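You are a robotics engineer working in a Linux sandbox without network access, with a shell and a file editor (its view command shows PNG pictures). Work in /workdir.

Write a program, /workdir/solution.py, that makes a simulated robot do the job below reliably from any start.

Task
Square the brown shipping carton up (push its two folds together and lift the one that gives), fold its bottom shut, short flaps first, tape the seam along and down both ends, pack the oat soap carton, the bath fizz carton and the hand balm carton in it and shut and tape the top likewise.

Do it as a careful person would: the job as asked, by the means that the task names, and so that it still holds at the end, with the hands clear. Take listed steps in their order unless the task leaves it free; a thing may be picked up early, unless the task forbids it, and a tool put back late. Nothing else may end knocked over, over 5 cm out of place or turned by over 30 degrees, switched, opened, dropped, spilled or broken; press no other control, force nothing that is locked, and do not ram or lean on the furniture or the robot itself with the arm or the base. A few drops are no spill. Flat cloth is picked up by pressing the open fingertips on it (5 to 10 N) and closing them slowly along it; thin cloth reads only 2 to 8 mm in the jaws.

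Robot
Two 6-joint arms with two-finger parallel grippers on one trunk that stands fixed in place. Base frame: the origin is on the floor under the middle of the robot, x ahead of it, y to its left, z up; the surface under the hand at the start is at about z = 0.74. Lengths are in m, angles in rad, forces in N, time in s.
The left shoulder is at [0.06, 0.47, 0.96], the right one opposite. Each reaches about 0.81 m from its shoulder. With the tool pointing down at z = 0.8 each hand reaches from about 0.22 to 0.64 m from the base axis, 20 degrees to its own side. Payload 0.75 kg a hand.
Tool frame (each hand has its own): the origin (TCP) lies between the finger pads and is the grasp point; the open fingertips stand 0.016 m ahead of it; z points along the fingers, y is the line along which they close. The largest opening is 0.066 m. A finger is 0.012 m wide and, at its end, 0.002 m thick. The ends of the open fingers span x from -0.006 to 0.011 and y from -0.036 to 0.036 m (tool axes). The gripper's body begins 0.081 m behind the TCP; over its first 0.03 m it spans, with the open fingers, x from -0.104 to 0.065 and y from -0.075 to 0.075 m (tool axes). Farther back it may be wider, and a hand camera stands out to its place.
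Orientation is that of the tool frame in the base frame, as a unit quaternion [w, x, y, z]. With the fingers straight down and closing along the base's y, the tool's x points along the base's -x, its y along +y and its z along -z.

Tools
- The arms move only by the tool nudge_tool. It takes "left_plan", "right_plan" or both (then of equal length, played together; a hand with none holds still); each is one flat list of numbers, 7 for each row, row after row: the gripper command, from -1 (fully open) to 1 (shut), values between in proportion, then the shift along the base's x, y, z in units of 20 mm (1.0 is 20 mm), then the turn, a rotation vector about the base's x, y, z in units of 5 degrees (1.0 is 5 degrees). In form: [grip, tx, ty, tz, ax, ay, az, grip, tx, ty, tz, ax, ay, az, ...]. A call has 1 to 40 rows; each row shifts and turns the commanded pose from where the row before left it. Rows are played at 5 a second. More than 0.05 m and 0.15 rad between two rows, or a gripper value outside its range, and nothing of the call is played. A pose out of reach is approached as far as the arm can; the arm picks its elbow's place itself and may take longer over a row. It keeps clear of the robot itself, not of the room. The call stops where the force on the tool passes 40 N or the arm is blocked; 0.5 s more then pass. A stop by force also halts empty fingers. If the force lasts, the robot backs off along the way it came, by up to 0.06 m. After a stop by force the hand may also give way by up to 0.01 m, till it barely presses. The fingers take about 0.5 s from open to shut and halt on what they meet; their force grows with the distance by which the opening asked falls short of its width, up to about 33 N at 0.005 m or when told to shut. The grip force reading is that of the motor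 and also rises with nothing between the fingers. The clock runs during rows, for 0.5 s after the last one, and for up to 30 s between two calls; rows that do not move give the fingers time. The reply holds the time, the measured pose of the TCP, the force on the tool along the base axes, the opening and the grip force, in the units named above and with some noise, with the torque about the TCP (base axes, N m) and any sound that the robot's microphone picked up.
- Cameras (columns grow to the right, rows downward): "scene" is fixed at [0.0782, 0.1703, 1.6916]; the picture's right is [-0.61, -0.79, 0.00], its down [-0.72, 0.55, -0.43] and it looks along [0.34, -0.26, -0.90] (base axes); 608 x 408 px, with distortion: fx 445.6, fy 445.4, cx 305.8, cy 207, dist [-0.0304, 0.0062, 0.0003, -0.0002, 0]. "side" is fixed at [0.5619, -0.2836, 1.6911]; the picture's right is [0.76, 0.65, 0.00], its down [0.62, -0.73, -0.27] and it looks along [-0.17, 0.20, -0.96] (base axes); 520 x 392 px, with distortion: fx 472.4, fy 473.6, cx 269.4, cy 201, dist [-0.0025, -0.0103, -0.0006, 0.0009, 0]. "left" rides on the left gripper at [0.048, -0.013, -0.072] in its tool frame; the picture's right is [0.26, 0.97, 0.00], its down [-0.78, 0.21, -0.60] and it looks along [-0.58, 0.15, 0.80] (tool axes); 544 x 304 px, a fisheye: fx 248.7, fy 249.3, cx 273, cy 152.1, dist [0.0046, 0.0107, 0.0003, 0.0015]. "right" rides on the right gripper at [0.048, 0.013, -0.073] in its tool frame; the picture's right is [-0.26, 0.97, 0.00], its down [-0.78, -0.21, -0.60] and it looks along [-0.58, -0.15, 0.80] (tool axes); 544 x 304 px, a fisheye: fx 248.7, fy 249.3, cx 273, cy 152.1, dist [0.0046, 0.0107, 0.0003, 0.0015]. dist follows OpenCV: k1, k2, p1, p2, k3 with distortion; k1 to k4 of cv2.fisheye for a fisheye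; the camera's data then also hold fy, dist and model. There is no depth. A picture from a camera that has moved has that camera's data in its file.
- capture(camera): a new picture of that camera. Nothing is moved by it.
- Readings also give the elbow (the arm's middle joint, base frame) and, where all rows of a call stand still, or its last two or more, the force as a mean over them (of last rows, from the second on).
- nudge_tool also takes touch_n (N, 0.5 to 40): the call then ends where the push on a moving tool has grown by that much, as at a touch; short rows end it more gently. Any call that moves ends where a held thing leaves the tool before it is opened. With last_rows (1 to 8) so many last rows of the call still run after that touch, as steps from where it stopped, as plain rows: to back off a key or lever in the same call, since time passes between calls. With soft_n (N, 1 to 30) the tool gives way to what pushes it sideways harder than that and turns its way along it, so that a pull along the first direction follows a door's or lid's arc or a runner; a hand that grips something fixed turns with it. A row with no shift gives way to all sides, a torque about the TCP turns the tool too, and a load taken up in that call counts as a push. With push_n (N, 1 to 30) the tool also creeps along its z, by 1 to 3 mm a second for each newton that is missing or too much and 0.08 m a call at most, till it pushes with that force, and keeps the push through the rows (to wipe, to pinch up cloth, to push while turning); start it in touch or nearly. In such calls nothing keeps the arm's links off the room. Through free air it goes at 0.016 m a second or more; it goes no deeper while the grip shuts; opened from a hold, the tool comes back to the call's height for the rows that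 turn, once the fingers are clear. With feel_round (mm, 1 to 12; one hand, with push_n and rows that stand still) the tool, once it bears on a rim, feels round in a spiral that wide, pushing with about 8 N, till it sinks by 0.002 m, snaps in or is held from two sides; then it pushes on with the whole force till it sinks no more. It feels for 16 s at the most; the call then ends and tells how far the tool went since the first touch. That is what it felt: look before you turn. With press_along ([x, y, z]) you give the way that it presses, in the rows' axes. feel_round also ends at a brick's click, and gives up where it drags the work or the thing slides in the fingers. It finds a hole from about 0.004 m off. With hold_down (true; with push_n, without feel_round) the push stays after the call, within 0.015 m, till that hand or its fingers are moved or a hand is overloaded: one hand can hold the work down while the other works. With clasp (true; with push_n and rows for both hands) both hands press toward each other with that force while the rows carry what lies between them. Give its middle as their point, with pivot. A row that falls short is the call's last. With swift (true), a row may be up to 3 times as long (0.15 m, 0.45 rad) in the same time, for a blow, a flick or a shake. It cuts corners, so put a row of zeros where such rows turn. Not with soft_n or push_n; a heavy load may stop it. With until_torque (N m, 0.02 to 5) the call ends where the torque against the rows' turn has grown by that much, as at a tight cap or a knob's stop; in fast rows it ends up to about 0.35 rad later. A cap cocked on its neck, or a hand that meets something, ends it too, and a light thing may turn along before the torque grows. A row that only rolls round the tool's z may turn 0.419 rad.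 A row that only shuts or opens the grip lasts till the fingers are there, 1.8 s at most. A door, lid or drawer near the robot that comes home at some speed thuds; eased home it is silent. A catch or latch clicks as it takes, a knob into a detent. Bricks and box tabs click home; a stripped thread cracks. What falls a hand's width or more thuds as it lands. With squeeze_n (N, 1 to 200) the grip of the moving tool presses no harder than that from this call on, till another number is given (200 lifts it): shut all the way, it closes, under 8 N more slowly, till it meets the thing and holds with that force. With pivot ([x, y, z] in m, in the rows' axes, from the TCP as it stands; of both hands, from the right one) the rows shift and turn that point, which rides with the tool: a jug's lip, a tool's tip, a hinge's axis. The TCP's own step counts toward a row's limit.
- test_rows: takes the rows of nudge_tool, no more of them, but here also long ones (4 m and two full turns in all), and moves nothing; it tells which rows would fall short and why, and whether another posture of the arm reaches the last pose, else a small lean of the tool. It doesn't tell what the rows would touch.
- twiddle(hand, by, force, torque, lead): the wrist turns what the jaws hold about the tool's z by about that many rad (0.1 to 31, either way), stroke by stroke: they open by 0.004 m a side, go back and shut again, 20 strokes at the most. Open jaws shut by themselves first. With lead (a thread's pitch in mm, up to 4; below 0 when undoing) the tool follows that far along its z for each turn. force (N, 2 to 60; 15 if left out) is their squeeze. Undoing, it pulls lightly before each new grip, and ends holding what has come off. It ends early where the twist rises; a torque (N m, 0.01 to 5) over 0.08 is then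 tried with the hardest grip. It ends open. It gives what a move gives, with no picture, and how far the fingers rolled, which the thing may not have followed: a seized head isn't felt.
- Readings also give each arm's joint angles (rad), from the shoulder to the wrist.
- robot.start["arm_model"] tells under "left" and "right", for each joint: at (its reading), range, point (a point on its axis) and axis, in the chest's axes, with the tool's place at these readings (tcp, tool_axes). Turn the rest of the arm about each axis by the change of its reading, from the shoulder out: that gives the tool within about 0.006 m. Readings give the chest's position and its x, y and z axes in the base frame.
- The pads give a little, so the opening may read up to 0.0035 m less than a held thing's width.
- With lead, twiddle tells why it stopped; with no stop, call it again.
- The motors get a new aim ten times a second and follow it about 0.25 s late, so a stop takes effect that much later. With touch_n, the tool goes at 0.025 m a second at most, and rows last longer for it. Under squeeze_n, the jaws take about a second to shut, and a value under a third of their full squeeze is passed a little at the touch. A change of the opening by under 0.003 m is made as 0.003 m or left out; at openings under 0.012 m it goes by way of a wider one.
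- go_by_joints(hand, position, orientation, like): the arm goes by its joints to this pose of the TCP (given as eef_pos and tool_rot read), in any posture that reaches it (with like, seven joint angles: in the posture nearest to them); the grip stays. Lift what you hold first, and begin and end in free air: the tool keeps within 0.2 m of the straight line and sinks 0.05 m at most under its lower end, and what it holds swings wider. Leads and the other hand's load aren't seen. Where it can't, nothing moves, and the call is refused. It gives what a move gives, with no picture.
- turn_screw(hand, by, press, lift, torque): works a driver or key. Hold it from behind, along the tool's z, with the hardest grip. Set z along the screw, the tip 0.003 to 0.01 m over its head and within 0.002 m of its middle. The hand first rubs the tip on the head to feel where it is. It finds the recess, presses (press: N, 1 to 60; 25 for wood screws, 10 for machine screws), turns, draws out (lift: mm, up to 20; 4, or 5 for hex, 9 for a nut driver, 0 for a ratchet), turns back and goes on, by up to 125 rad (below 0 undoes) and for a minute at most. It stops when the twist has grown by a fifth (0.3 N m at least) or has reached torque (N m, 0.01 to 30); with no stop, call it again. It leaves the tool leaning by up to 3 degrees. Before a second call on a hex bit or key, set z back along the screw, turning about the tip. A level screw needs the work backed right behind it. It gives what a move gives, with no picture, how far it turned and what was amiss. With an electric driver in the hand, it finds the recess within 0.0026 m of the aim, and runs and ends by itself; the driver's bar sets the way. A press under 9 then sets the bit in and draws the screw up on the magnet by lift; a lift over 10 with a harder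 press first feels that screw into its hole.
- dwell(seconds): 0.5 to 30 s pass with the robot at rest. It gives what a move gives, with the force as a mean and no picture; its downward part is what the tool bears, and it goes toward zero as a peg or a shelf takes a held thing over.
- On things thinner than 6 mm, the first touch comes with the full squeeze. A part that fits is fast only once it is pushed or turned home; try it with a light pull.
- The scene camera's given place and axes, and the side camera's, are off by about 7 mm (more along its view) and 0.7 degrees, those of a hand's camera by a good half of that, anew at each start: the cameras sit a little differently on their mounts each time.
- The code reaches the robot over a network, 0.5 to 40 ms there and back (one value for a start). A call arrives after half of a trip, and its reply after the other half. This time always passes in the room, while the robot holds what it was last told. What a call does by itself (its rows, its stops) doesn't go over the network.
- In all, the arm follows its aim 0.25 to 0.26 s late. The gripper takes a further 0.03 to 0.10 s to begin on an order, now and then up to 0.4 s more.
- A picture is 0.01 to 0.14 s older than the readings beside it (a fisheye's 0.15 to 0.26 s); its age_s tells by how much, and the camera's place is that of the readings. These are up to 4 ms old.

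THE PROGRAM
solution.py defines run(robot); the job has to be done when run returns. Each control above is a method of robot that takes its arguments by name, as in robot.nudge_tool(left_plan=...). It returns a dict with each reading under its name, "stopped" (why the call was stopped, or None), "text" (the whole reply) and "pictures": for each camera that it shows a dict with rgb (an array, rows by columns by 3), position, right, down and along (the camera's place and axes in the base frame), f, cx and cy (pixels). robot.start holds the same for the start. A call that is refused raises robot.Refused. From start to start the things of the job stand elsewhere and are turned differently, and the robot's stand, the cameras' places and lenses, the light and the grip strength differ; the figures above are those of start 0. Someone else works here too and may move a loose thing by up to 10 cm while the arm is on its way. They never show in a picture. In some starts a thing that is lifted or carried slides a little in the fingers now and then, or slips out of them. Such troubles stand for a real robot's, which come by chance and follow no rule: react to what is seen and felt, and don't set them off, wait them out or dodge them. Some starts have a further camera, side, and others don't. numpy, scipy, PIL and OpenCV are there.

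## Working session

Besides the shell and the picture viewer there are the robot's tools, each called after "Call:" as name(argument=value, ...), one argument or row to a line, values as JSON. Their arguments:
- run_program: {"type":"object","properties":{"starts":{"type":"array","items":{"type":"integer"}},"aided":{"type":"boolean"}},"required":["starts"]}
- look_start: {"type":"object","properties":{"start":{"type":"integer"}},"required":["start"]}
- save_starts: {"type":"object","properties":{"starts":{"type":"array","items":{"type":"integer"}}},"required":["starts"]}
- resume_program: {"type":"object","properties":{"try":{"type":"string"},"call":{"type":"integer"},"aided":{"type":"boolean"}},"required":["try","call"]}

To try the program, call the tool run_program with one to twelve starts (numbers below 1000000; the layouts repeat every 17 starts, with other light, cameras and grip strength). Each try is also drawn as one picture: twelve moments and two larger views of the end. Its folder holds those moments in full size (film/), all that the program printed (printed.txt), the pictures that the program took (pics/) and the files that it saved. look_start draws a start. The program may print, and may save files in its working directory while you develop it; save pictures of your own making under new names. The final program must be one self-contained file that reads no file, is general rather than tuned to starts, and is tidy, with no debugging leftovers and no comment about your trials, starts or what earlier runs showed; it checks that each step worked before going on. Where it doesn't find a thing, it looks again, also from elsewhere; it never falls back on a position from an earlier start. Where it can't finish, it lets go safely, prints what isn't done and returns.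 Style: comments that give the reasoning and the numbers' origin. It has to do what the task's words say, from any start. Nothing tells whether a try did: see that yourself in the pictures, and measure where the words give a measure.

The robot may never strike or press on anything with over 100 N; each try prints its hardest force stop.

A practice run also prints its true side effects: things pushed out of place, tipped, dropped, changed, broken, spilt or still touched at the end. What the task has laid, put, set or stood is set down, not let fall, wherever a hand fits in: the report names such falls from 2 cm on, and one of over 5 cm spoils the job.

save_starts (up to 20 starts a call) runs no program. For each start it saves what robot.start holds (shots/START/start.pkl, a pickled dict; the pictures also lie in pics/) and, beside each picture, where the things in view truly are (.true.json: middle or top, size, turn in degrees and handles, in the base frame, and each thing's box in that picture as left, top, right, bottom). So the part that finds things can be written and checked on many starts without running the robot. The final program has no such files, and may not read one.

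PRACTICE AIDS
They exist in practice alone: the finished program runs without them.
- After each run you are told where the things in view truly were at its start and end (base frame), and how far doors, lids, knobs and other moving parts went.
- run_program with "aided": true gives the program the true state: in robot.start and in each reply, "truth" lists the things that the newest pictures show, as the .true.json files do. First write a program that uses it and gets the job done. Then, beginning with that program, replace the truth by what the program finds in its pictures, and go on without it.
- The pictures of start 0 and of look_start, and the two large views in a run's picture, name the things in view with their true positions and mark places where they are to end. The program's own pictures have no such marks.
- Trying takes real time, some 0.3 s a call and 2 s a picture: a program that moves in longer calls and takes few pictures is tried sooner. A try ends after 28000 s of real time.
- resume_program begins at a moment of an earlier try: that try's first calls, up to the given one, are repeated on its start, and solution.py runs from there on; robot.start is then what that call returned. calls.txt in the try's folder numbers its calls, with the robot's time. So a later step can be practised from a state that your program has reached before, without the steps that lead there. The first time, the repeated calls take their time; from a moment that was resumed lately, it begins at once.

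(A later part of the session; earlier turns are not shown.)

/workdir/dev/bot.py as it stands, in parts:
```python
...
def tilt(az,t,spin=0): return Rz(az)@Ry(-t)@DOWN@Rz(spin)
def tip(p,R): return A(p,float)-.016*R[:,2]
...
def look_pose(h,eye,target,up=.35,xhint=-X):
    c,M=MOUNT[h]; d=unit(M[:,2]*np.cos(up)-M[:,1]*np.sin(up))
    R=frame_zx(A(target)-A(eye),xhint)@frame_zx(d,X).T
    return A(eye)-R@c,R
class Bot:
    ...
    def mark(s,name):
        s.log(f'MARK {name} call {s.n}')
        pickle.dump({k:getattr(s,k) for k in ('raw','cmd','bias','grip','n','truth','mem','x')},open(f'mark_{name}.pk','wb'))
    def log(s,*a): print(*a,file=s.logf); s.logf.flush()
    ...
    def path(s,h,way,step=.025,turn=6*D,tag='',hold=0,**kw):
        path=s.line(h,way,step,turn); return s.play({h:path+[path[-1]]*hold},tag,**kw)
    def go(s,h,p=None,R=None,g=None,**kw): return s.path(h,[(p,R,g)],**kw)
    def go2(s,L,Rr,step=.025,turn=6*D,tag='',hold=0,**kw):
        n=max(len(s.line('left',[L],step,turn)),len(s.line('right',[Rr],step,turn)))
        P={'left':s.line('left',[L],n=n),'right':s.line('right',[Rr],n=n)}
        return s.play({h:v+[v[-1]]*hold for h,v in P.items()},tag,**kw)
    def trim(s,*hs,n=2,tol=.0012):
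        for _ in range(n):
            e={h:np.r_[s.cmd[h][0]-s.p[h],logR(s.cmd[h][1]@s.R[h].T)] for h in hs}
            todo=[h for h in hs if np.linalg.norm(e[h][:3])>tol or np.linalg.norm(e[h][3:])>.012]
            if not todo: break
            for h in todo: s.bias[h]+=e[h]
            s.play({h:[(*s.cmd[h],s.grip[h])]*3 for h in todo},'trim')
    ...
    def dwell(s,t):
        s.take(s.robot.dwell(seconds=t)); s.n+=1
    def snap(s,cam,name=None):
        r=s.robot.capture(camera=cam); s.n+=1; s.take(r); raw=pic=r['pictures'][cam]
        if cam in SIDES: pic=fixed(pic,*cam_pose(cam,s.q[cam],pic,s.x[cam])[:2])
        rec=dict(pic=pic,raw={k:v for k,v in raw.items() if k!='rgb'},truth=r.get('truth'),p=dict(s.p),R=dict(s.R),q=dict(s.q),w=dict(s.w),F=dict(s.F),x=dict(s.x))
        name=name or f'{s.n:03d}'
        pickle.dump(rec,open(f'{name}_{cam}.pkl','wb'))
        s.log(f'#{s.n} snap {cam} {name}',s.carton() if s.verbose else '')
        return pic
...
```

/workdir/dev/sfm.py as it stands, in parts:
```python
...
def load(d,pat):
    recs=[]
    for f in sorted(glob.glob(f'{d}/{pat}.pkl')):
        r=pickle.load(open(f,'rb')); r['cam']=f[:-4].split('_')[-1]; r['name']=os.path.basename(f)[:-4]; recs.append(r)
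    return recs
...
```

View /workdir/v/m.png

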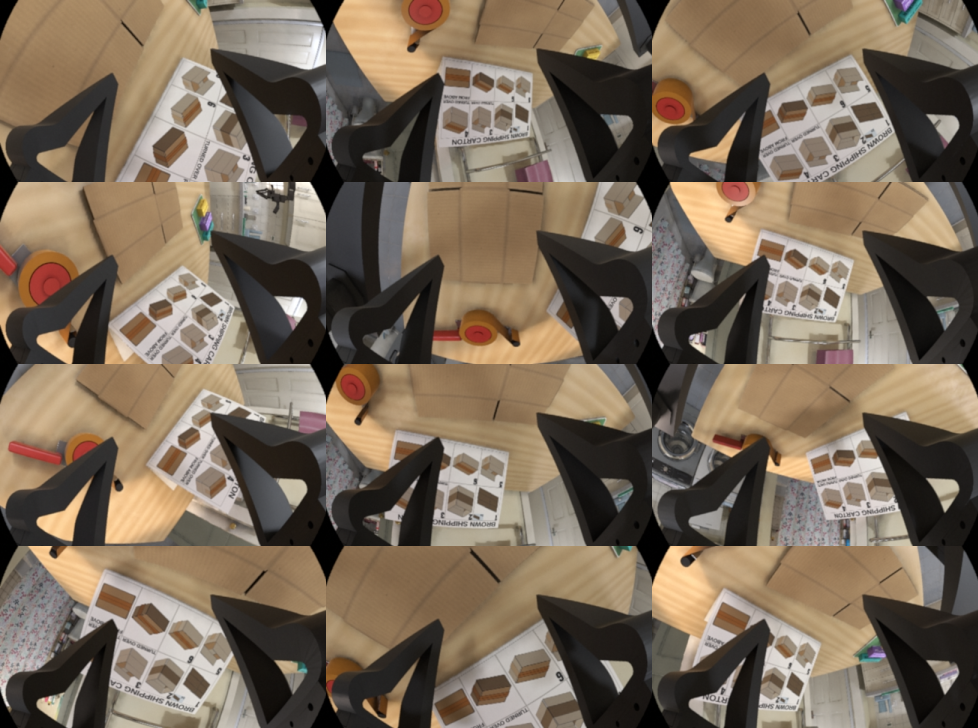

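```bash
cd /workdir; cat > solution.py <<'E'
import sys; sys.path.insert(0,'/workdir/dev')
from bot import *
def run(robot):
    b=Bot(robot,np.load('/workdir/dev/calT8.npy'))
    b.go('left',[.3,.3,1.05],DOWN,1)
    p,R=look_pose('right',[.40,-.2,.98],[.72,-.2,.87],xhint=-Z)
    b.go('right',p,R,-1,hold=2); b.snap('right','leaf')
    b.go('right',[.3,-.45,1.05],DOWN,1)
    b.snap('side','a')
    c=b.truth['C']; yaw=c['yaw']*D; o=A([*c['centre'][:2],.74]); eu=Rz(yaw)@X; ev=Rz(yaw)@Y
    P=lambda u,v,z:o+u*eu+v*ev+z*Z
    RL=tilt(yaw,35*D,-90*D); RR=tilt(yaw+np.pi,22*D,90*D)
    b.log(RL,RR)
    L=lambda u,z:(tip(P(u,0,z),RL),RL,1); Rr=lambda u,z:(tip(P(u,0,z),RR),RR,1)
    b.go2(L(-.125,.08),Rr(.275,.08))
    b.go2(L(-.12,.012),Rr(.272,.012),step=.015,hold=2); b.trim('left','right')
    b.go('left',*L(-.12,-.008),step=.003,touch_n=3)
    b.log('tip',b.p['left']+.016*b.R['left'][:,2]-o)
    b.snap('left','b'); b.snap('right','b'); b.snap('scene','b')
    b.mem.update(o=o,yaw=yaw)
    b.mark('fold')
E
```

```text
(no output)
```

Call:
run_program(
  starts=[8],
  aided=true,
)

```text
start 8: the program ran to its end; ended at 16 s after 12 calls; force stops 0; side effects: none; picture: runs/008_start8/film.png
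truly, at the start (base frame, m): brown shipping carton middle [0.401, -0.083, 0.742], turned -76.0 degrees; oat soap carton middle [0.41, 0.243, 0.764], turned -52.0 degrees; brown shipping carton inside top [0.358, -0.094, 0.818], turned -76.0 degrees; bath fizz carton middle [0.484, 0.281, 0.768], turned -52.0 degrees; hand balm carton middle [0.545, 0.334, 0.765], turned -52.0 degrees; green work board middle [0.48, 0.284, 0.744], turned -52.0 degrees; brown shipping carton left bottom flap middle [0.31, -0.069, 0.748], turned to 0.0 degrees (shut 90.0, open 0.0); brown shipping carton front bottom flap middle [0.315, -0.104, 0.742], turned to 0.0 degrees (shut 90.0, open 0.0); brown shipping carton left wall middle [0.392, -0.049, 0.748], turned to 2.0 degrees (shut 90.0, open 0.0); brown shipping carton left top flap middle [0.475, -0.028, 0.748], turned to 0.0 degrees (shut 90.0, open 0.0); brown shipping carton back bottom flap middle [0.351, -0.25, 0.751], turned to 0.0 degrees (shut 90.0, open 0.0); brown shipping carton front top flap middle [0.487, -0.062, 0.742], turned to 0.0 degrees (shut 90.0, open 0.0); brown shipping carton back wall middle [0.437, -0.228, 0.751], turned to 178.0 degrees (shut 90.0, open 0.0); brown shipping carton right bottom flap middle [0.363, -0.283, 0.744], turned to -0.0 degrees (shut 90.0, open 0.0); brown shipping carton right wall middle [0.446, -0.263, 0.744], turned to 2.0 degrees (shut 90.0, open 0.0); brown shipping carton back top flap middle [0.523, -0.207, 0.751], turned to 0.0 degrees (shut 90.0, open 0.0)
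truly, at the end (base frame, m): brown shipping carton middle [0.401, -0.083, 0.742], turned -76.0 degrees; oat soap carton middle [0.41, 0.243, 0.764], turned -52.0 degrees; brown shipping carton inside top [0.358, -0.094, 0.818], turned -76.0 degrees; bath fizz carton middle [0.484, 0.281, 0.768], turned -52.0 degrees; hand balm carton middle [0.545, 0.334, 0.765], turned -52.0 degrees; brown shipping carton right wall middle [0.446, -0.263, 0.744], turned to 2.0 degrees (shut 90.0, open 0.0); brown shipping carton left wall middle [0.392, -0.049, 0.748], turned to 2.0 degrees (shut 90.0, open 0.0); brown shipping carton right bottom flap middle [0.363, -0.283, 0.744], turned to -0.0 degrees (shut 90.0, open 0.0); brown shipping carton left bottom flap middle [0.31, -0.069, 0.748], turned to 0.0 degrees (shut 90.0, open 0.0); brown shipping carton back wall middle [0.437, -0.228, 0.751], turned to 178.0 degrees (shut 90.0, open 0.0); brown shipping carton left top flap middle [0.475, -0.028, 0.748], turned to 0.0 degrees (shut 90.0, open 0.0); red tape gun middle [0.464, -0.5, 0.769], turned 25.0 degrees; brown shipping carton back bottom flap middle [0.351, -0.25, 0.751], turned to 0.0 degrees (shut 90.0, open 0.0); brown shipping carton front bottom flap middle [0.315, -0.104, 0.742], turned to 0.0 degrees (shut 90.0, open 0.0); brown shipping carton back top flap middle [0.523, -0.207, 0.751], turned to 0.0 degrees (shut 90.0, open 0.0); brown shipping carton front top flap middle [0.487, -0.062, 0.742], turned to 0.0 degrees (shut 90.0, open 0.0)
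truly, parts that move: brown shipping carton left bottom flap turns from 90 (shut) to 0 (open) degrees: 0 at the start, 0 to 0 on the way, 0 at the end; brown shipping carton front bottom flap turns from 90 (shut) to 0 (open) degrees: 0 at the start, 0 to 0 on the way, 0 at the end; brown shipping carton left wall turns from 90 (shut) to 0 (open) degrees: 2 at the start, 2 to 2 on the way, 2 at the end; brown shipping carton left top flap turns from 90 (shut) to 0 (open) degrees: 0 at the start, 0 to 0 on the way, 0 at the end; brown shipping carton back bottom flap turns from 90 (shut) to 0 (open) degrees: 0 at the start, 0 to 0 on the way, 0 at the end; brown shipping carton front top flap turns from 90 (shut) to 0 (open) degrees: 0 at the start, 0 to 0 on the way, 0 at the end; brown shipping carton back wall turns from 90 (shut) to 0 (open) degrees: 178 at the start, 178 to 178 on the way, 178 at the end; brown shipping carton right bottom flap turns from 90 (shut) to 0 (open) degrees: -0 at the start, -0 to -0 on the way, -0 at the end
```

```bash
cd /workdir; cat runs/008_start8/log.txt | cut -c1-220; python mont.py last '*' 2 1
```

```text
#1  t2 l[0.303 0.298 1.053] e[3 -2 3][-0 -0 0] F[2 -1 0] w0 
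#2  t5 r[0.487 -0.208 0.984] e[-1 -0 6][0 -0 1] F[0 0 1] w66 
#3 snap right leaf C[0.401, -0.083, 0.742] y-76 t0 bB0 bT0 bW178 fB0 fT0 lT0 lW2 rB-0 rT-0 rW2
#4  t8 r[0.299 -0.450 1.049] e[-1 -0 -1][1 1 -0] F[-0 -0 -1] w0 
#5 snap side a C[0.401, -0.083, 0.742] y-76 t0 bB0 bT0 bW178 rB-0 rT-0 rW2 gun[0.464, -0.5, 0.769] y25 t0
[[-0.9703 -0.1982  0.1388]
 [-0.2419  0.7948 -0.5565]
 [-0.     -0.5736 -0.8192]] [[-0.9703 -0.2243 -0.0906]
 [-0.2419  0.8996  0.3635]
 [-0.      0.3746 -0.9272]]
#6  t11 l[0.365 0.053 0.833] e[-4 6 0][1 0 1] F[-2 3 1] w0 | r[0.462 -0.359 0.837] e[-7 -3 2][1 1 -0] F[-2 -0 0] w0 
#7  t13 l[0.367 0.048 0.766] e[-3 5 1][0 0 1] F[-1 2 1] w0 | r[0.467 -0.355 0.772] e[-1 -2 6][1 0 0] F[1 -0 1] w0 
#8 trim t14 l[0.370 0.042 0.765] e[0 0 -0][0 -0 0] F[-2 2 1] w0 | r[0.468 -0.352 0.767] e[0 1 0][0 -0 -0] F[0 0 1] w0 
#9  t16 l[0.369 0.041 0.753] e[0 0 0][0 0 0] F[0 -1 2] w0 row 7 (left hand): F changed by as much as was as
tip [-0.0297  0.1151  0.0001]
#10 snap left b C[0.401, -0.083, 0.742] y-76 t0 bB0 bT0 bW178 fB0 lB0 lT0 lW2 rB-0 rT-0 rW2 gun[0.464, -0.5, 0.769] y25 t0
#11 snap right b C[0.401, -0.083, 0.742] y-76 t0 bB0 bT0 bW178 fB0 lB0 lT0 lW2 rB-0 rT-0 rW2 gun[0.464, -0.5, 0.769] y25 t0
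#12 snap scene b C[0.401, -0.083, 0.742] y-76 t0 bB0 bT0 bW178 fB0 fT0 lB0 lT0 lW2 rB-0 rW2 gun[0.464, -0.5, 0.769] y25 t0
MARK fold call 12
```

View /workdir/v/m.png

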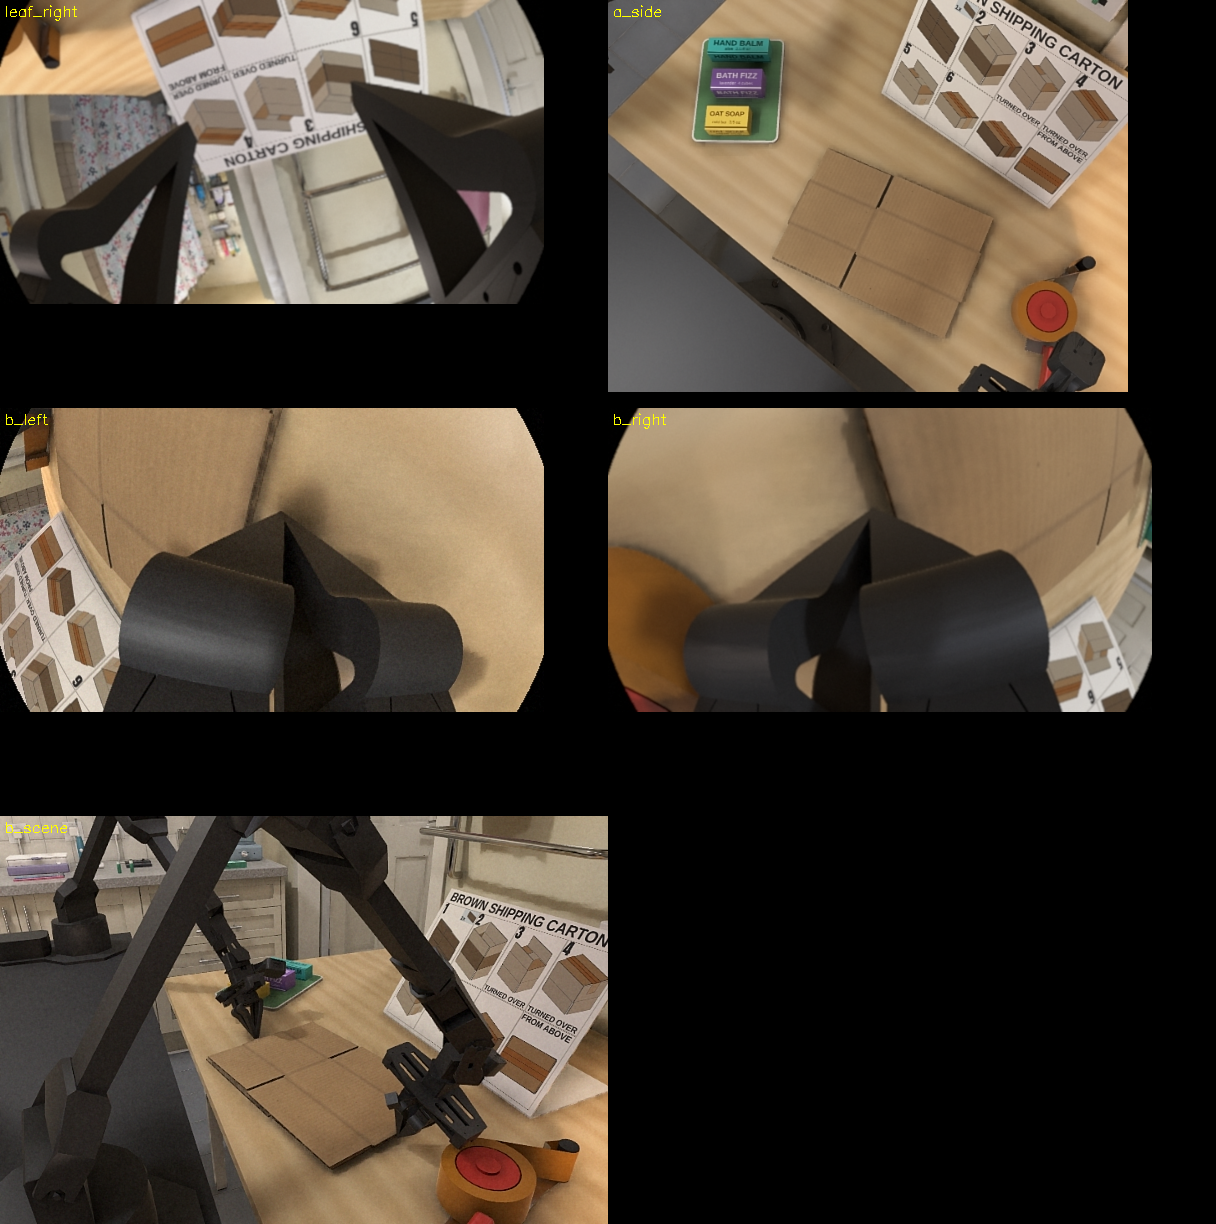

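```bash
cd /workdir; cat > solution.py <<'E'
import sys; sys.path.insert(0,'/workdir/dev')
from bot import *
def run(robot):
    b=Bot(robot,None,'/workdir/runs/008_start8/mark_fold.pk')
    o,yaw=b.mem['o'],b.mem['yaw']; eu=Rz(yaw)@X; ev=Rz(yaw)@Y
    P=lambda u,v,z:o+u*eu+v*ev+z*Z
    U=lambda h:(Rz(-yaw)@(b.p[h]+.016*b.R[h][:,2]-o)*1e3).round(1)
    RL=tilt(yaw,35*D,-90*D); RR=tilt(yaw+np.pi,22*D,90*D)
    L=lambda u,z:(tip(P(u,0,z),RL),RL,1); Rr=lambda u,z:(tip(P(u,0,z),RR),RR,1)
    b.go('left',*L(-.112,-.0005),step=.003,hold=2); b.log(U('left'))
    b.go('right',*Rr(.268,.0075),step=.003,hold=2); b.trim('right'); b.log(U('right'))
    b.go('right',*Rr(.245,.0075),step=.004,hold=2); b.log(U('left'),U('right')); b.snap('left','a'); b.snap('right','a')
    b.go('right',*Rr(.22,.0075),step=.004,hold=2); b.log(U('left'),U('right')); b.snap('right','b')
    b.go('right',*Rr(.22,.02),step=.003,hold=2); b.log(U('left'),U('right')); b.snap('right','c')
    b.go('right',*Rr(.215,.04),step=.003,hold=2); b.log(U('left'),U('right')); b.snap('right','d'); b.snap('left','d'); b.snap('scene','d')
E
```

```text
(no output)
```

Call:
resume_program(
  try="008_start8",
  call=12,
  aided=true,
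)

```text
start 8: the program ran to its end; ended at 30 s after 14 calls; force stops 0; side effects: carton right is still touched; carton back is still touched; carton is still touched; picture: runs/009_start8/film.png
truly, at the start (base frame, m): brown shipping carton middle [0.401, -0.083, 0.742], turned -76.0 degrees; oat soap carton middle [0.41, 0.243, 0.764], turned -52.0 degrees; brown shipping carton inside top [0.358, -0.094, 0.818], turned -76.0 degrees; bath fizz carton middle [0.484, 0.281, 0.768], turned -52.0 degrees; hand balm carton middle [0.545, 0.334, 0.765], turned -52.0 degrees; green work board middle [0.48, 0.284, 0.744], turned -52.0 degrees; brown shipping carton left bottom flap middle [0.31, -0.069, 0.748], turned to 0.0 degrees (shut 90.0, open 0.0); brown shipping carton front bottom flap middle [0.315, -0.104, 0.742], turned to 0.0 degrees (shut 90.0, open 0.0); brown shipping carton left wall middle [0.392, -0.049, 0.748], turned to 2.0 degrees (shut 90.0, open 0.0); brown shipping carton left top flap middle [0.475, -0.028, 0.748], turned to 0.0 degrees (shut 90.0, open 0.0); brown shipping carton back bottom flap middle [0.351, -0.25, 0.751], turned to 0.0 degrees (shut 90.0, open 0.0); brown shipping carton front top flap middle [0.487, -0.062, 0.742], turned to 0.0 degrees (shut 90.0, open 0.0); brown shipping carton back wall middle [0.437, -0.228, 0.751], turned to 178.0 degrees (shut 90.0, open 0.0); brown shipping carton right bottom flap middle [0.363, -0.283, 0.744], turned to -0.0 degrees (shut 90.0, open 0.0); brown shipping carton right wall middle [0.446, -0.263, 0.744], turned to 2.0 degrees (shut 90.0, open 0.0); brown shipping carton back top flap middle [0.523, -0.207, 0.751], turned to 0.0 degrees (shut 90.0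, open 0.0)
truly, at the end (base frame, m): brown shipping carton middle [0.403, -0.073, 0.75], turned -76.0 degrees; oat soap carton middle [0.41, 0.243, 0.764], turned -52.0 degrees; brown shipping carton inside top [0.358, -0.079, 0.827], turned -76.0 degrees; bath fizz carton middle [0.484, 0.281, 0.768], turned -52.0 degrees; hand balm carton middle [0.545, 0.334, 0.765], turned -52.0 degrees; brown shipping carton left wall middle [0.394, -0.038, 0.755], turned to 2.0 degrees (shut 90.0, open 0.0); brown shipping carton right wall middle [0.446, -0.252, 0.762], turned to 2.0 degrees (shut 90.0, open 0.0); brown shipping carton right bottom flap middle [0.364, -0.272, 0.762], turned to -0.0 degrees (shut 90.0, open 0.0); brown shipping carton back wall middle [0.438, -0.218, 0.767], turned to 178.0 degrees (shut 90.0, open 0.0); brown shipping carton left bottom flap middle [0.312, -0.058, 0.755], turned to 0.0 degrees (shut 90.0, open 0.0); brown shipping carton left top flap middle [0.477, -0.018, 0.755], turned to 0.0 degrees (shut 90.0, open 0.0); brown shipping carton back bottom flap middle [0.351, -0.239, 0.767], turned to 0.0 degrees (shut 90.0, open 0.0); brown shipping carton front bottom flap middle [0.316, -0.093, 0.751], turned to 0.0 degrees (shut 90.0, open 0.0); brown shipping carton front top flap middle [0.489, -0.052, 0.75], turned to 0.0 degrees (shut 90.0, open 0.0); brown shipping carton back top flap middle [0.524, -0.197, 0.767], turned to 0.0 degrees (shut 90.0, open 0.0); red tape gun middle [0.464, -0.5, 0.769], turned 25.0 degrees
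truly, parts that move: brown shipping carton left bottom flap turns from 90 (shut) to 0 (open) degrees: 0 at the start, 0 to 0 on the way, 0 at the end; brown shipping carton front bottom flap turns from 90 (shut) to 0 (open) degrees: 0 at the start, 0 to 0 on the way, 0 at the end; brown shipping carton left wall turns from 90 (shut) to 0 (open) degrees: 2 at the start, 2 to 2 on the way, 2 at the end; brown shipping carton left top flap turns from 90 (shut) to 0 (open) degrees: 0 at the start, 0 to 0 on the way, 0 at the end; brown shipping carton back bottom flap turns from 90 (shut) to 0 (open) degrees: 0 at the start, 0 to 0 on the way, 0 at the end; brown shipping carton front top flap turns from 90 (shut) to 0 (open) degrees: 0 at the start, 0 to 0 on the way, 0 at the end; brown shipping carton back wall turns from 90 (shut) to 0 (open) degrees: 178 at the start, 178 to 178 on the way, 178 at the end; brown shipping carton right bottom flap turns from 90 (shut) to 0 (open) degrees: -0 at the start, -0 to -0 on the way, -0 at the end
```

```bash
cd /workdir; cat > lg <<'E'
#!/bin/bash
d=$(ls -d /workdir/runs/* | sort | tail -1); cut -c1-${W:-200} $d/log.txt | ${1:-cat}
E
chmod +x lg; ./lg; python mont.py last '*' 2 .8
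```

```text
#13  t18 l[0.373 0.036 0.754] e[2 2 2][0 -0 -0] F[-2 2 1] w0 
[-113.2    1.8    1.1]
#14  t20 r[0.469 -0.350 0.767] e[2 -1 4][0 -1 -0] F[-0 -0 1] w0 
#15 trim t21 r[0.467 -0.348 0.762] e[-0 1 -0][0 0 -0] F[-1 -0 1] w0 
[267.2  -0.1   7.1]
#16  t23 r[0.465 -0.337 0.761] e[4 -10 -1][-0 -0 -1] F[2 -4 2] w0 
[-113.     3.3    0.8] [255.8   1.3   6.1]
#17 snap left a C[0.4, -0.077, 0.742] y-76 t0 bB0 bT0 bW178 fB0 fT0 lB0 lT0 lW2 rB-0 rW2 gun[0.464, -0.5, 0.769] y25 t0
#18 snap right a C[0.4, -0.077, 0.742] y-76 t0 bB0 bT0 bW178 fB0 fT0 lB0 lT0 lW2 rB-0 rW2 gun[0.464, -0.5, 0.769] y25 t0
#19  t25 r[0.468 -0.333 0.760] e[12 -30 -2][-1 -1 -3] F[3 -11 0] w0 
[-115.2    6.8    0.1] [252.7   5.    5. ]
#20 snap right b C[0.403, -0.072, 0.743] y-76 t1 bB0 bT0 bW178 fB0 fT0 lB0 lT0 lW2 rB-0 rW2 gun[0.464, -0.5, 0.769] y25 t0
#21  t27 r[0.466 -0.333 0.763] e[10 -31 -12][-1 0 -3] F[5 -12 -2] w0 
[-115.2    6.9    0.1] [252.8   2.5   8.4]
#22 snap right c C[0.402, -0.073, 0.745] y-76 t0 bB0 bT0 bW178 fB0 fT0 lB0 lT0 lW2 rB-0 rW2 gun[0.464, -0.5, 0.769] y25 t0
#23  t29 r[0.466 -0.333 0.783] e[11 -35 -12][-1 0 -3] F[4 -12 -1] w0 
[-115.2    6.9    0.1] [252.    2.7  28.3]
#24 snap right d C[0.403, -0.073, 0.75] y-76 t3 bB0 bT0 bW178 fB0 fT0 lB0 lT0 lW2 rB-0 rW2 gun[0.464, -0.5, 0.769] y25 t0
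#25 snap left d C[0.403, -0.073, 0.75] y-76 t3 bB0 bT0 bW178 fB0 fT0 lB0 lT0 lW2 rB-0 rW2 gun[0.464, -0.5, 0.769] y25 t0
#26 snap scene d C[0.403, -0.073, 0.75] y-76 t3 bB0 bT0 bW178 fB0 fT0 lB0 lT0 lW2 rB-0 rW2 gun[0.464, -0.5, 0.769] y25 t0
```

View /workdir/v/m.png

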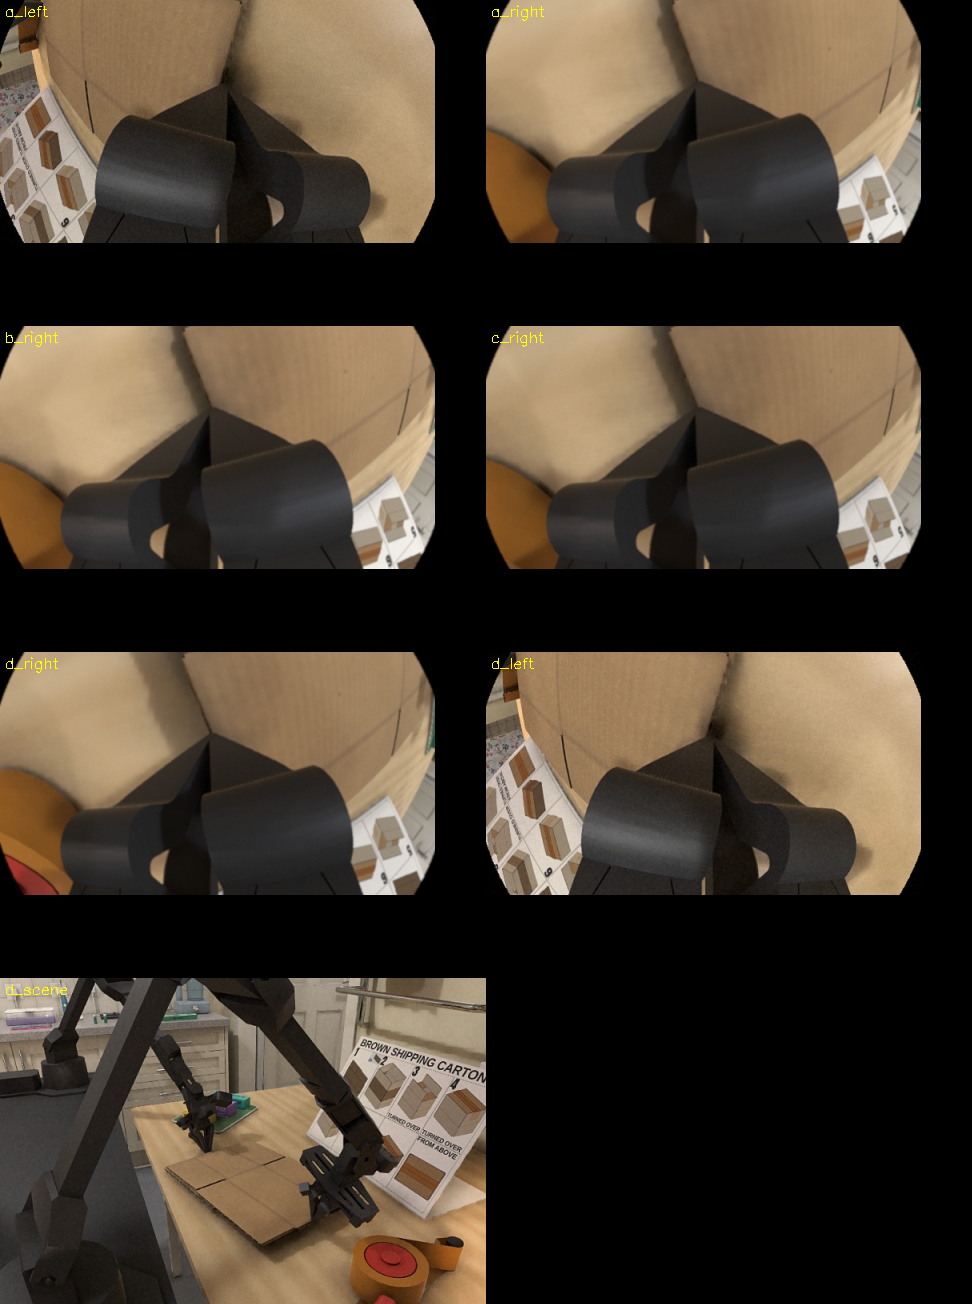

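```bash
cd /workdir; cat > solution.py <<'E'
import sys; sys.path.insert(0,'/workdir/dev')
from bot import *
def run(robot):
    b=Bot(robot,None,'/workdir/runs/008_start8/mark_fold.pk')
    o,yaw=b.mem['o'],b.mem['yaw']; eu=Rz(yaw)@X; ev=Rz(yaw)@Y
    P=lambda u,v,z:o+u*eu+v*ev+z*Z
    U=lambda h:(Rz(-yaw)@(b.p[h]+.016*b.R[h][:,2]-o)*1e3).round(1)
    RL=tilt(yaw,35*D,-90*D); RR=tilt(yaw+np.pi,22*D,90*D)
    L=lambda u,z:(tip(P(u,0,z),RL),RL,1); Rr=lambda u,z:(tip(P(u,0,z),RR),RR,1)
    b.go('left',*L(-.112,-.0005),step=.003,hold=2); b.log(U('left'))
    for z in (.009,.011,.013):
        b.go('right',*Rr(.268,z),step=.005,hold=2); b.trim('right',tol=.0006); b.log(U('right'))
        b.go('right',*Rr(.245,z),step=.004,hold=2); b.log(U('left'),U('right'))
        b.go('right',*Rr(.20,z+.001),step=.004,hold=2); b.log(U('left'),U('right')); b.snap('right',f'a{z}')
        b.go('right',*Rr(.20,z+.03),step=.004,hold=2); b.log(U('left'),U('right')); b.snap('right',f'b{z}')
        if b.truth['C right wall']['now']>4: break
        b.go('right',*Rr(.20,z),step=.004)
        b.go('right',*Rr(.27,z+.005),step=.01)
E
```

```text
(no output)
```

Call:
resume_program(
  try="008_start8",
  call=12,
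  aided=true,
)

```text
start 8: the program ran to its end; ended at 28 s after 8 calls; force stops 0; side effects: carton is still touched; carton right is still touched; carton back is still touched; picture: runs/010_start8/film.png
truly, at the start (base frame, m): brown shipping carton middle [0.401, -0.083, 0.742], turned -76.0 degrees; oat soap carton middle [0.41, 0.243, 0.764], turned -52.0 degrees; brown shipping carton inside top [0.358, -0.094, 0.818], turned -76.0 degrees; bath fizz carton middle [0.484, 0.281, 0.768], turned -52.0 degrees; hand balm carton middle [0.545, 0.334, 0.765], turned -52.0 degrees; green work board middle [0.48, 0.284, 0.744], turned -52.0 degrees; brown shipping carton left bottom flap middle [0.31, -0.069, 0.748], turned to 0.0 degrees (shut 90.0, open 0.0); brown shipping carton front bottom flap middle [0.315, -0.104, 0.742], turned to 0.0 degrees (shut 90.0, open 0.0); brown shipping carton left wall middle [0.392, -0.049, 0.748], turned to 2.0 degrees (shut 90.0, open 0.0); brown shipping carton left top flap middle [0.475, -0.028, 0.748], turned to 0.0 degrees (shut 90.0, open 0.0); brown shipping carton back bottom flap middle [0.351, -0.25, 0.751], turned to 0.0 degrees (shut 90.0, open 0.0); brown shipping carton front top flap middle [0.487, -0.062, 0.742], turned to 0.0 degrees (shut 90.0, open 0.0); brown shipping carton back wall middle [0.437, -0.228, 0.751], turned to 178.0 degrees (shut 90.0, open 0.0); brown shipping carton right bottom flap middle [0.363, -0.283, 0.744], turned to -0.0 degrees (shut 90.0, open 0.0); brown shipping carton right wall middle [0.446, -0.263, 0.744], turned to 2.0 degrees (shut 90.0, open 0.0); brown shipping carton back top flap middle [0.523, -0.207, 0.751], turned to 0.0 degrees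 (shut 90.0, open 0.0)
truly, at the end (base frame, m): brown shipping carton middle [0.404, -0.072, 0.742], turned -77.0 degrees; oat soap carton middle [0.41, 0.243, 0.764], turned -52.0 degrees; brown shipping carton inside top [0.361, -0.082, 0.819], turned -77.0 degrees; bath fizz carton middle [0.484, 0.281, 0.768], turned -52.0 degrees; hand balm carton middle [0.545, 0.334, 0.765], turned -52.0 degrees; brown shipping carton left wall middle [0.396, -0.036, 0.759], turned to 10.4 degrees (shut 90.0, open 0.0); brown shipping carton right wall middle [0.446, -0.251, 0.755], turned to 10.4 degrees (shut 90.0, open 0.0); brown shipping carton back wall middle [0.438, -0.215, 0.773], turned to 169.6 degrees (shut 90.0, open 0.0); brown shipping carton left bottom flap middle [0.313, -0.055, 0.759], turned to 0.0 degrees (shut 90.0, open 0.0); brown shipping carton right bottom flap middle [0.363, -0.27, 0.755], turned to -0.0 degrees (shut 90.0, open 0.0); brown shipping carton left top flap middle [0.478, -0.017, 0.759], turned to 0.0 degrees (shut 90.0, open 0.0); brown shipping carton back bottom flap middle [0.351, -0.236, 0.773], turned to 0.0 degrees (shut 90.0, open 0.0); brown shipping carton back top flap middle [0.524, -0.195, 0.773], turned to 0.0 degrees (shut 90.0, open 0.0); brown shipping carton front bottom flap middle [0.317, -0.092, 0.742], turned to 0.0 degrees (shut 90.0, open 0.0); brown shipping carton front top flap middle [0.49, -0.051, 0.742], turned to 0.0 degrees (shut 90.0, open 0.0); red tape gun middle [0.464, -0.5, 0.769], turned 25.0 degrees
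truly, parts that move: brown shipping carton left bottom flap turns from 90 (shut) to 0 (open) degrees: 0 at the start, 0 to 0 on the way, 0 at the end; brown shipping carton front bottom flap turns from 90 (shut) to 0 (open) degrees: 0 at the start, 0 to 0 on the way, 0 at the end; brown shipping carton left wall turns from 90 (shut) to 0 (open) degrees: 2 at the start, 2 to 10.4 on the way, 10.4 at the end; brown shipping carton left top flap turns from 90 (shut) to 0 (open) degrees: 0 at the start, 0 to 0 on the way, 0 at the end; brown shipping carton back bottom flap turns from 90 (shut) to 0 (open) degrees: 0 at the start, 0 to 0 on the way, 0 at the end; brown shipping carton front top flap turns from 90 (shut) to 0 (open) degrees: 0 at the start, 0 to 0 on the way, 0 at the end; brown shipping carton back wall turns from 90 (shut) to 0 (open) degrees: 178 at the start, 169.6 to 178 on the way, 169.6 at the end; brown shipping carton right bottom flap turns from 90 (shut) to 0 (open) degrees: -0 at the start, -0 to -0 on the way, -0 at the end
```

```bash
cd /workdir; W=150 ./lg
```

```text
#13  t18 l[0.373 0.036 0.754] e[2 2 2][0 -0 -0] F[-2 2 1] w0 
[-113.2    1.8    1.1]
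#14  t19 r[0.469 -0.350 0.767] e[1 -1 3][0 -0 -0] F[-0 -0 1] w0 
#15 trim t20 r[0.468 -0.349 0.764] e[0 0 -0][0 0 -1] F[-1 -0 1] w0 
[267.8   0.5   9. ]
#16  t22 r[0.467 -0.336 0.763] e[5 -10 -1][0 -0 -1] F[2 -4 1] w0 
[-113.3    3.7    0.6] [255.5   2.6   8.5]
#17  t26 r[0.470 -0.332 0.761] e[20 -49 -3][-1 -1 -5] F[3 -18 7] w0 
[-116.5    8.9   -0.2] [252.8   7.7   6.5]
#18 snap right a0.009 C[0.404, -0.072, 0.742] y-77 t0 bB0 bT0 bW178 fB0 fT0 lB0 lT0 lW2 rB-0 rW2 gun[0.464, -0.5, 0.769] y25 t0
#19  t28 r[0.468 -0.330 0.783] e[17 -47 -11][-1 -0 -5] F[5 -16 -0] w0 
[-116.7    8.8   -0.2] [250.2   5.9  28.3]
#20 snap right b0.009 C[0.404, -0.072, 0.742] y-77 t0 bB0 bT0 bW170 fB0 fT0 lB0 lT0 lW10 rB-0 rW10 gun[0.464, -0.5, 0.769] y25 t0
```

```bash
cd /workdir
cat > solution.py <<'E'
import sys; sys.path.insert(0,'/workdir/dev')
from bot import *
def run(robot):
    b=Bot(robot,None,'/workdir/runs/008_start8/mark_fold.pk')
    o,yaw=b.mem['o'],b.mem['yaw']; eu=Rz(yaw)@X; ev=Rz(yaw)@Y
    P=lambda u,v,z:o+u*eu+v*ev+z*Z
    U=lambda h:(Rz(-yaw)@(b.p[h]+.016*b.R[h][:,2]-o)*1e3).round(1)
    RL=tilt(yaw,35*D,-90*D); RR=tilt(yaw+np.pi,22*D,90*D)
    L=lambda u,z:(tip(P(u,0,z),RL),RL,1); Rr=lambda u,z,R=RR:(tip(P(u,0,z),R),R,1)
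    b.go('left',*L(-.112,-.0005),step=.003,hold=2); b.log(U('left'))
    z=.009
    b.go('right',*Rr(.268,z),step=.005,hold=2); b.trim('right',tol=.0006); b.log(U('right'))
    b.go('right',*Rr(.245,z),step=.004,hold=2)
    b.go('right',*Rr(.20,z+.001),step=.004,hold=2)
    b.go('right',*Rr(.20,z+.03),step=.004,hold=2); b.log(U('left'),U('right'))
    def arc(th,pre,r=.15):
        t=th*D; R=tilt(yaw+np.pi,(22+min(th,90)*.3)*D,90*D)
        return Rr(.10+r*np.cos(t)+.004-pre,.0035+r*np.sin(t)+.005,R)
    for th,pre in ((20,.03),(30,.015),(45,.005),(60,0)):
        b.go('right',*arc(th,pre),step=.006,hold=1); b.log(U('left'),U('right')); b.snap('scene',f'a{th}')
    for th in (75,90):
        b.go('right',*arc(th,0,.14),step=.006,hold=1); b.log(U('left'),U('right')); b.snap('scene',f'a{th}')
    b.snap('left','sq'); b.snap('right','sq')
    b.mark('sq')
    b.go('right',*arc(60,-.01,.14),step=.006,hold=1); b.snap('scene','r1')
    b.go('right',*arc(30,-.03,.16),step=.006,hold=1); b.snap('scene','r2'); b.dwell(10); b.snap('scene','r3')
E
```

```text
(no output)
```

Call:
resume_program(
  try="008_start8",
  call=12,
  aided=true,
)

```text
start 8: the program ran to its end; ended at 59 s after 27 calls; force stops 0; side effects: carton is still touched; picture: runs/011_start8/film.png
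truly, at the start (base frame, m): brown shipping carton middle [0.401, -0.083, 0.742], turned -76.0 degrees; oat soap carton middle [0.41, 0.243, 0.764], turned -52.0 degrees; brown shipping carton inside top [0.358, -0.094, 0.818], turned -76.0 degrees; bath fizz carton middle [0.484, 0.281, 0.768], turned -52.0 degrees; hand balm carton middle [0.545, 0.334, 0.765], turned -52.0 degrees; green work board middle [0.48, 0.284, 0.744], turned -52.0 degrees; brown shipping carton left bottom flap middle [0.31, -0.069, 0.748], turned to 0.0 degrees (shut 90.0, open 0.0); brown shipping carton front bottom flap middle [0.315, -0.104, 0.742], turned to 0.0 degrees (shut 90.0, open 0.0); brown shipping carton left wall middle [0.392, -0.049, 0.748], turned to 2.0 degrees (shut 90.0, open 0.0); brown shipping carton left top flap middle [0.475, -0.028, 0.748], turned to 0.0 degrees (shut 90.0, open 0.0); brown shipping carton back bottom flap middle [0.351, -0.25, 0.751], turned to 0.0 degrees (shut 90.0, open 0.0); brown shipping carton front top flap middle [0.487, -0.062, 0.742], turned to 0.0 degrees (shut 90.0, open 0.0); brown shipping carton back wall middle [0.437, -0.228, 0.751], turned to 178.0 degrees (shut 90.0, open 0.0); brown shipping carton right bottom flap middle [0.363, -0.283, 0.744], turned to -0.0 degrees (shut 90.0, open 0.0); brown shipping carton right wall middle [0.446, -0.263, 0.744], turned to 2.0 degrees (shut 90.0, open 0.0); brown shipping carton back top flap middle [0.523, -0.207, 0.751], turned to 0.0 degrees (shut 90.0, open 0.0)
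truly, at the end (base frame, m): brown shipping carton middle [0.402, -0.078, 0.742], turned -76.0 degrees; oat soap carton middle [0.41, 0.243, 0.764], turned -52.0 degrees; brown shipping carton inside top [0.358, -0.088, 0.818], turned -76.0 degrees; bath fizz carton middle [0.484, 0.281, 0.768], turned -52.0 degrees; hand balm carton middle [0.545, 0.334, 0.765], turned -52.0 degrees; brown shipping carton left wall middle [0.391, -0.033, 0.783], turned to 30.3 degrees (shut 90.0, open 0.0); brown shipping carton left bottom flap middle [0.308, -0.053, 0.783], turned to 0.0 degrees (shut 90.0, open 0.0); brown shipping carton left top flap middle [0.473, -0.012, 0.783], turned to 0.0 degrees (shut 90.0, open 0.0); brown shipping carton right wall middle [0.444, -0.248, 0.78], turned to 30.3 degrees (shut 90.0, open 0.0); brown shipping carton right bottom flap middle [0.362, -0.269, 0.78], turned to -0.0 degrees (shut 90.0, open 0.0); brown shipping carton front bottom flap middle [0.316, -0.099, 0.742], turned to 0.0 degrees (shut 90.0, open 0.0); brown shipping carton front top flap middle [0.488, -0.056, 0.742], turned to 0.3 degrees (shut 90.0, open 0.0); brown shipping carton back wall middle [0.433, -0.203, 0.821], turned to 149.7 degrees (shut 90.0, open 0.0); red tape gun middle [0.464, -0.5, 0.769], turned 25.0 degrees; brown shipping carton back bottom flap middle [0.347, -0.225, 0.821], turned to 0.0 degrees (shut 90.0, open 0.0); brown shipping carton back top flap middle [0.519, -0.182, 0.821], turned to 0.0 degrees (shut 90.0, open 0.0)
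truly, parts that move: brown shipping carton left bottom flap turns from 90 (shut) to 0 (open) degrees: 0 at the start, 0 to 0 on the way, 0 at the end; brown shipping carton front bottom flap turns from 90 (shut) to 0 (open) degrees: 0 at the start, 0 to 0 on the way, 0 at the end; brown shipping carton left wall turns from 90 (shut) to 0 (open) degrees: 2 at the start, 2 to 84.1 on the way, 30.3 at the end; brown shipping carton left top flap turns from 90 (shut) to 0 (open) degrees: 0 at the start, 0 to 0 on the way, 0 at the end; brown shipping carton back bottom flap turns from 90 (shut) to 0 (open) degrees: 0 at the start, 0 to 0 on the way, 0 at the end; brown shipping carton front top flap turns from 90 (shut) to 0 (open) degrees: 0 at the start, 0 to 0.3 on the way, 0.3 at the end; brown shipping carton back wall turns from 90 (shut) to 0 (open) degrees: 178 at the start, 95.9 to 178 on the way, 149.7 at the end; brown shipping carton right bottom flap turns from 90 (shut) to 0 (open) degrees: -0 at the start, -0 to -0 on the way, -0 at the end
```

```bash
cd /workdir; W=130 ./lg; python mont.py last '*' 3 .6
```

```text
#13  t18 l[0.374 0.036 0.755] e[2 1 2][0 -0 -0] F[-2 2 1] w0 
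[-113.     2.2    1.7]
#14  t19 r[0.469 -0.350 0.767] e[1 -1 3][0 -0 -0] F[-0 -0 1] w0 
#15 trim t20 r[0.468 -0.348 0.764] e[1 0 -0][0 -0 -1] F[-1 -0 1] w0 
#16 trim t21 r[0.466 -0.349 0.763] e[-1 -0 -0][-0 0 0] F[-1 -0 0] w0 
[267.9  -1.    8.6]
#17  t24 r[0.466 -0.337 0.763] e[4 -10 -1][-0 -0 -0] F[2 -4 1] w0 
#18  t27 r[0.469 -0.333 0.761] e[18 -50 -3][-1 -1 -4] F[3 -19 8] w0 
#19  t29 r[0.468 -0.330 0.784] e[17 -47 -10][-1 -0 -4] F[5 -17 0] w0 
[-116.3    9.2   -0.1] [250.4   5.2  29.3]
#20  t31 r[0.462 -0.327 0.804] e[7 -28 -10][-2 0 -2] F[3 -11 0] w0 
[-116.5    9.3   -0.1] [244.3   0.   49.8]
#21 snap scene a20 C[0.403, -0.072, 0.742] y-77 t0 bB0 bT0 bW161 fB0 fT0 lB0 lT0 lW19 rB-0 rW19 gun[0.464, -0.5, 0.769] y25 t0
#22  t33 r[0.457 -0.319 0.826] e[1 -15 -11][-1 1 -1] F[2 -5 -0] w0 
[-116.4    9.3   -0. ] [234.3  -2.6  72.5]
#23 snap scene a30 C[0.402, -0.073, 0.742] y-77 t0 bB0 bT0 bW152 fB0 fT0 lB0 lT0 lW28 rB-0 rW28 gun[0.464, -0.5, 0.769] y25 t0
#24  t35 r[0.453 -0.303 0.855] e[1 -12 -13][-1 1 -1] F[0 -4 -2] w0 
[-116.3    9.3   -0. ] [217.3  -2.7 101.8]
#25 snap scene a45 C[0.402, -0.073, 0.744] y-78 t1 bB0 bT0 bW140 fB0 fT0 lB0 lT0 lW40 rB-0 rW40 gun[0.464, -0.5, 0.769] y25 t0
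#26  t37 r[0.448 -0.275 0.879] e[1 -9 -12][-1 1 -1] F[1 -3 -2] w0 
[-116.2    9.3   -0. ] [187.8  -1.4 126.3]
#27 snap scene a60 C[0.403, -0.074, 0.742] y-77 t0 bB0 bT0 bW124 fB0 fT0 lB0 lT0 lW56 rB-0 rT-0 rW56
#28  t39 r[0.444 -0.241 0.896] e[7 -11 0][-0 0 -2] F[-1 -7 10] w0 
[-116.3    9.4   -0.1] [152.4   4.  144.2]
#29 snap scene a75 C[0.405, -0.074, 0.742] y-76 t0 bB0 bT0 bW108 fB0 fT0 lB0 lT0 lW72 rB-0 rT-0 rW72
#30  t41 r[0.440 -0.210 0.903] e[11 -15 4][-1 -0 -2] F[-1 -9 8] w0 
[-116.3    9.4   -0.1] [121.    7.4 152.4]
#31 snap scene a90 C[0.405, -0.074, 0.743] y-76 t1 bB0 bT0 bW96 fB-0 fT0 lB0 lT0 lW84 rB-0 rT-0 rW84
#32 snap left sq C[0.405, -0.074, 0.743] y-76 t1 bB0 bT0 bW96 fB-0 fT0 lB0 lT0 lW84 rB-0 rT-0 rW84
#33 snap right sq C[0.405, -0.074, 0.743] y-76 t1 bB0 bT0 bW96 fB-0 fT0 lB0 lT0 lW84 rB-0 rT-0 rW84
MARK sq call 33
#34  t44 r[0.450 -0.271 0.882] e[2 0 -0][-0 0 -0] F[-1 -0 -0] w0 
#35 snap scene r1 C[0.403, -0.074, 0.742] y-77 t0 bB0 bT0 bW122 fB0 fT0 lB0 lT0 lW58 rB-0 rT-0 rW58
#36  t48 r[0.466 -0.353 0.842] e[-3 3 -0][-0 1 0] F[-2 1 0] w0 
#37 snap scene r2 C[0.402, -0.077, 0.742] y-76 t0 bB0 bW150 fB0 fT0 lB0 lT0 lW30 rB-0 rT-0 rW30 gun[0.464, -0.5, 0.769] y25 t0
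#39 snap scene r3 C[0.402, -0.078, 0.742] y-76 t0 bB0 bW150 fB0 fT0 lB0 lT0 lW30 rB-0 rT-0 rW30 gun[0.464, -0.5, 0.769] y25 t0
```

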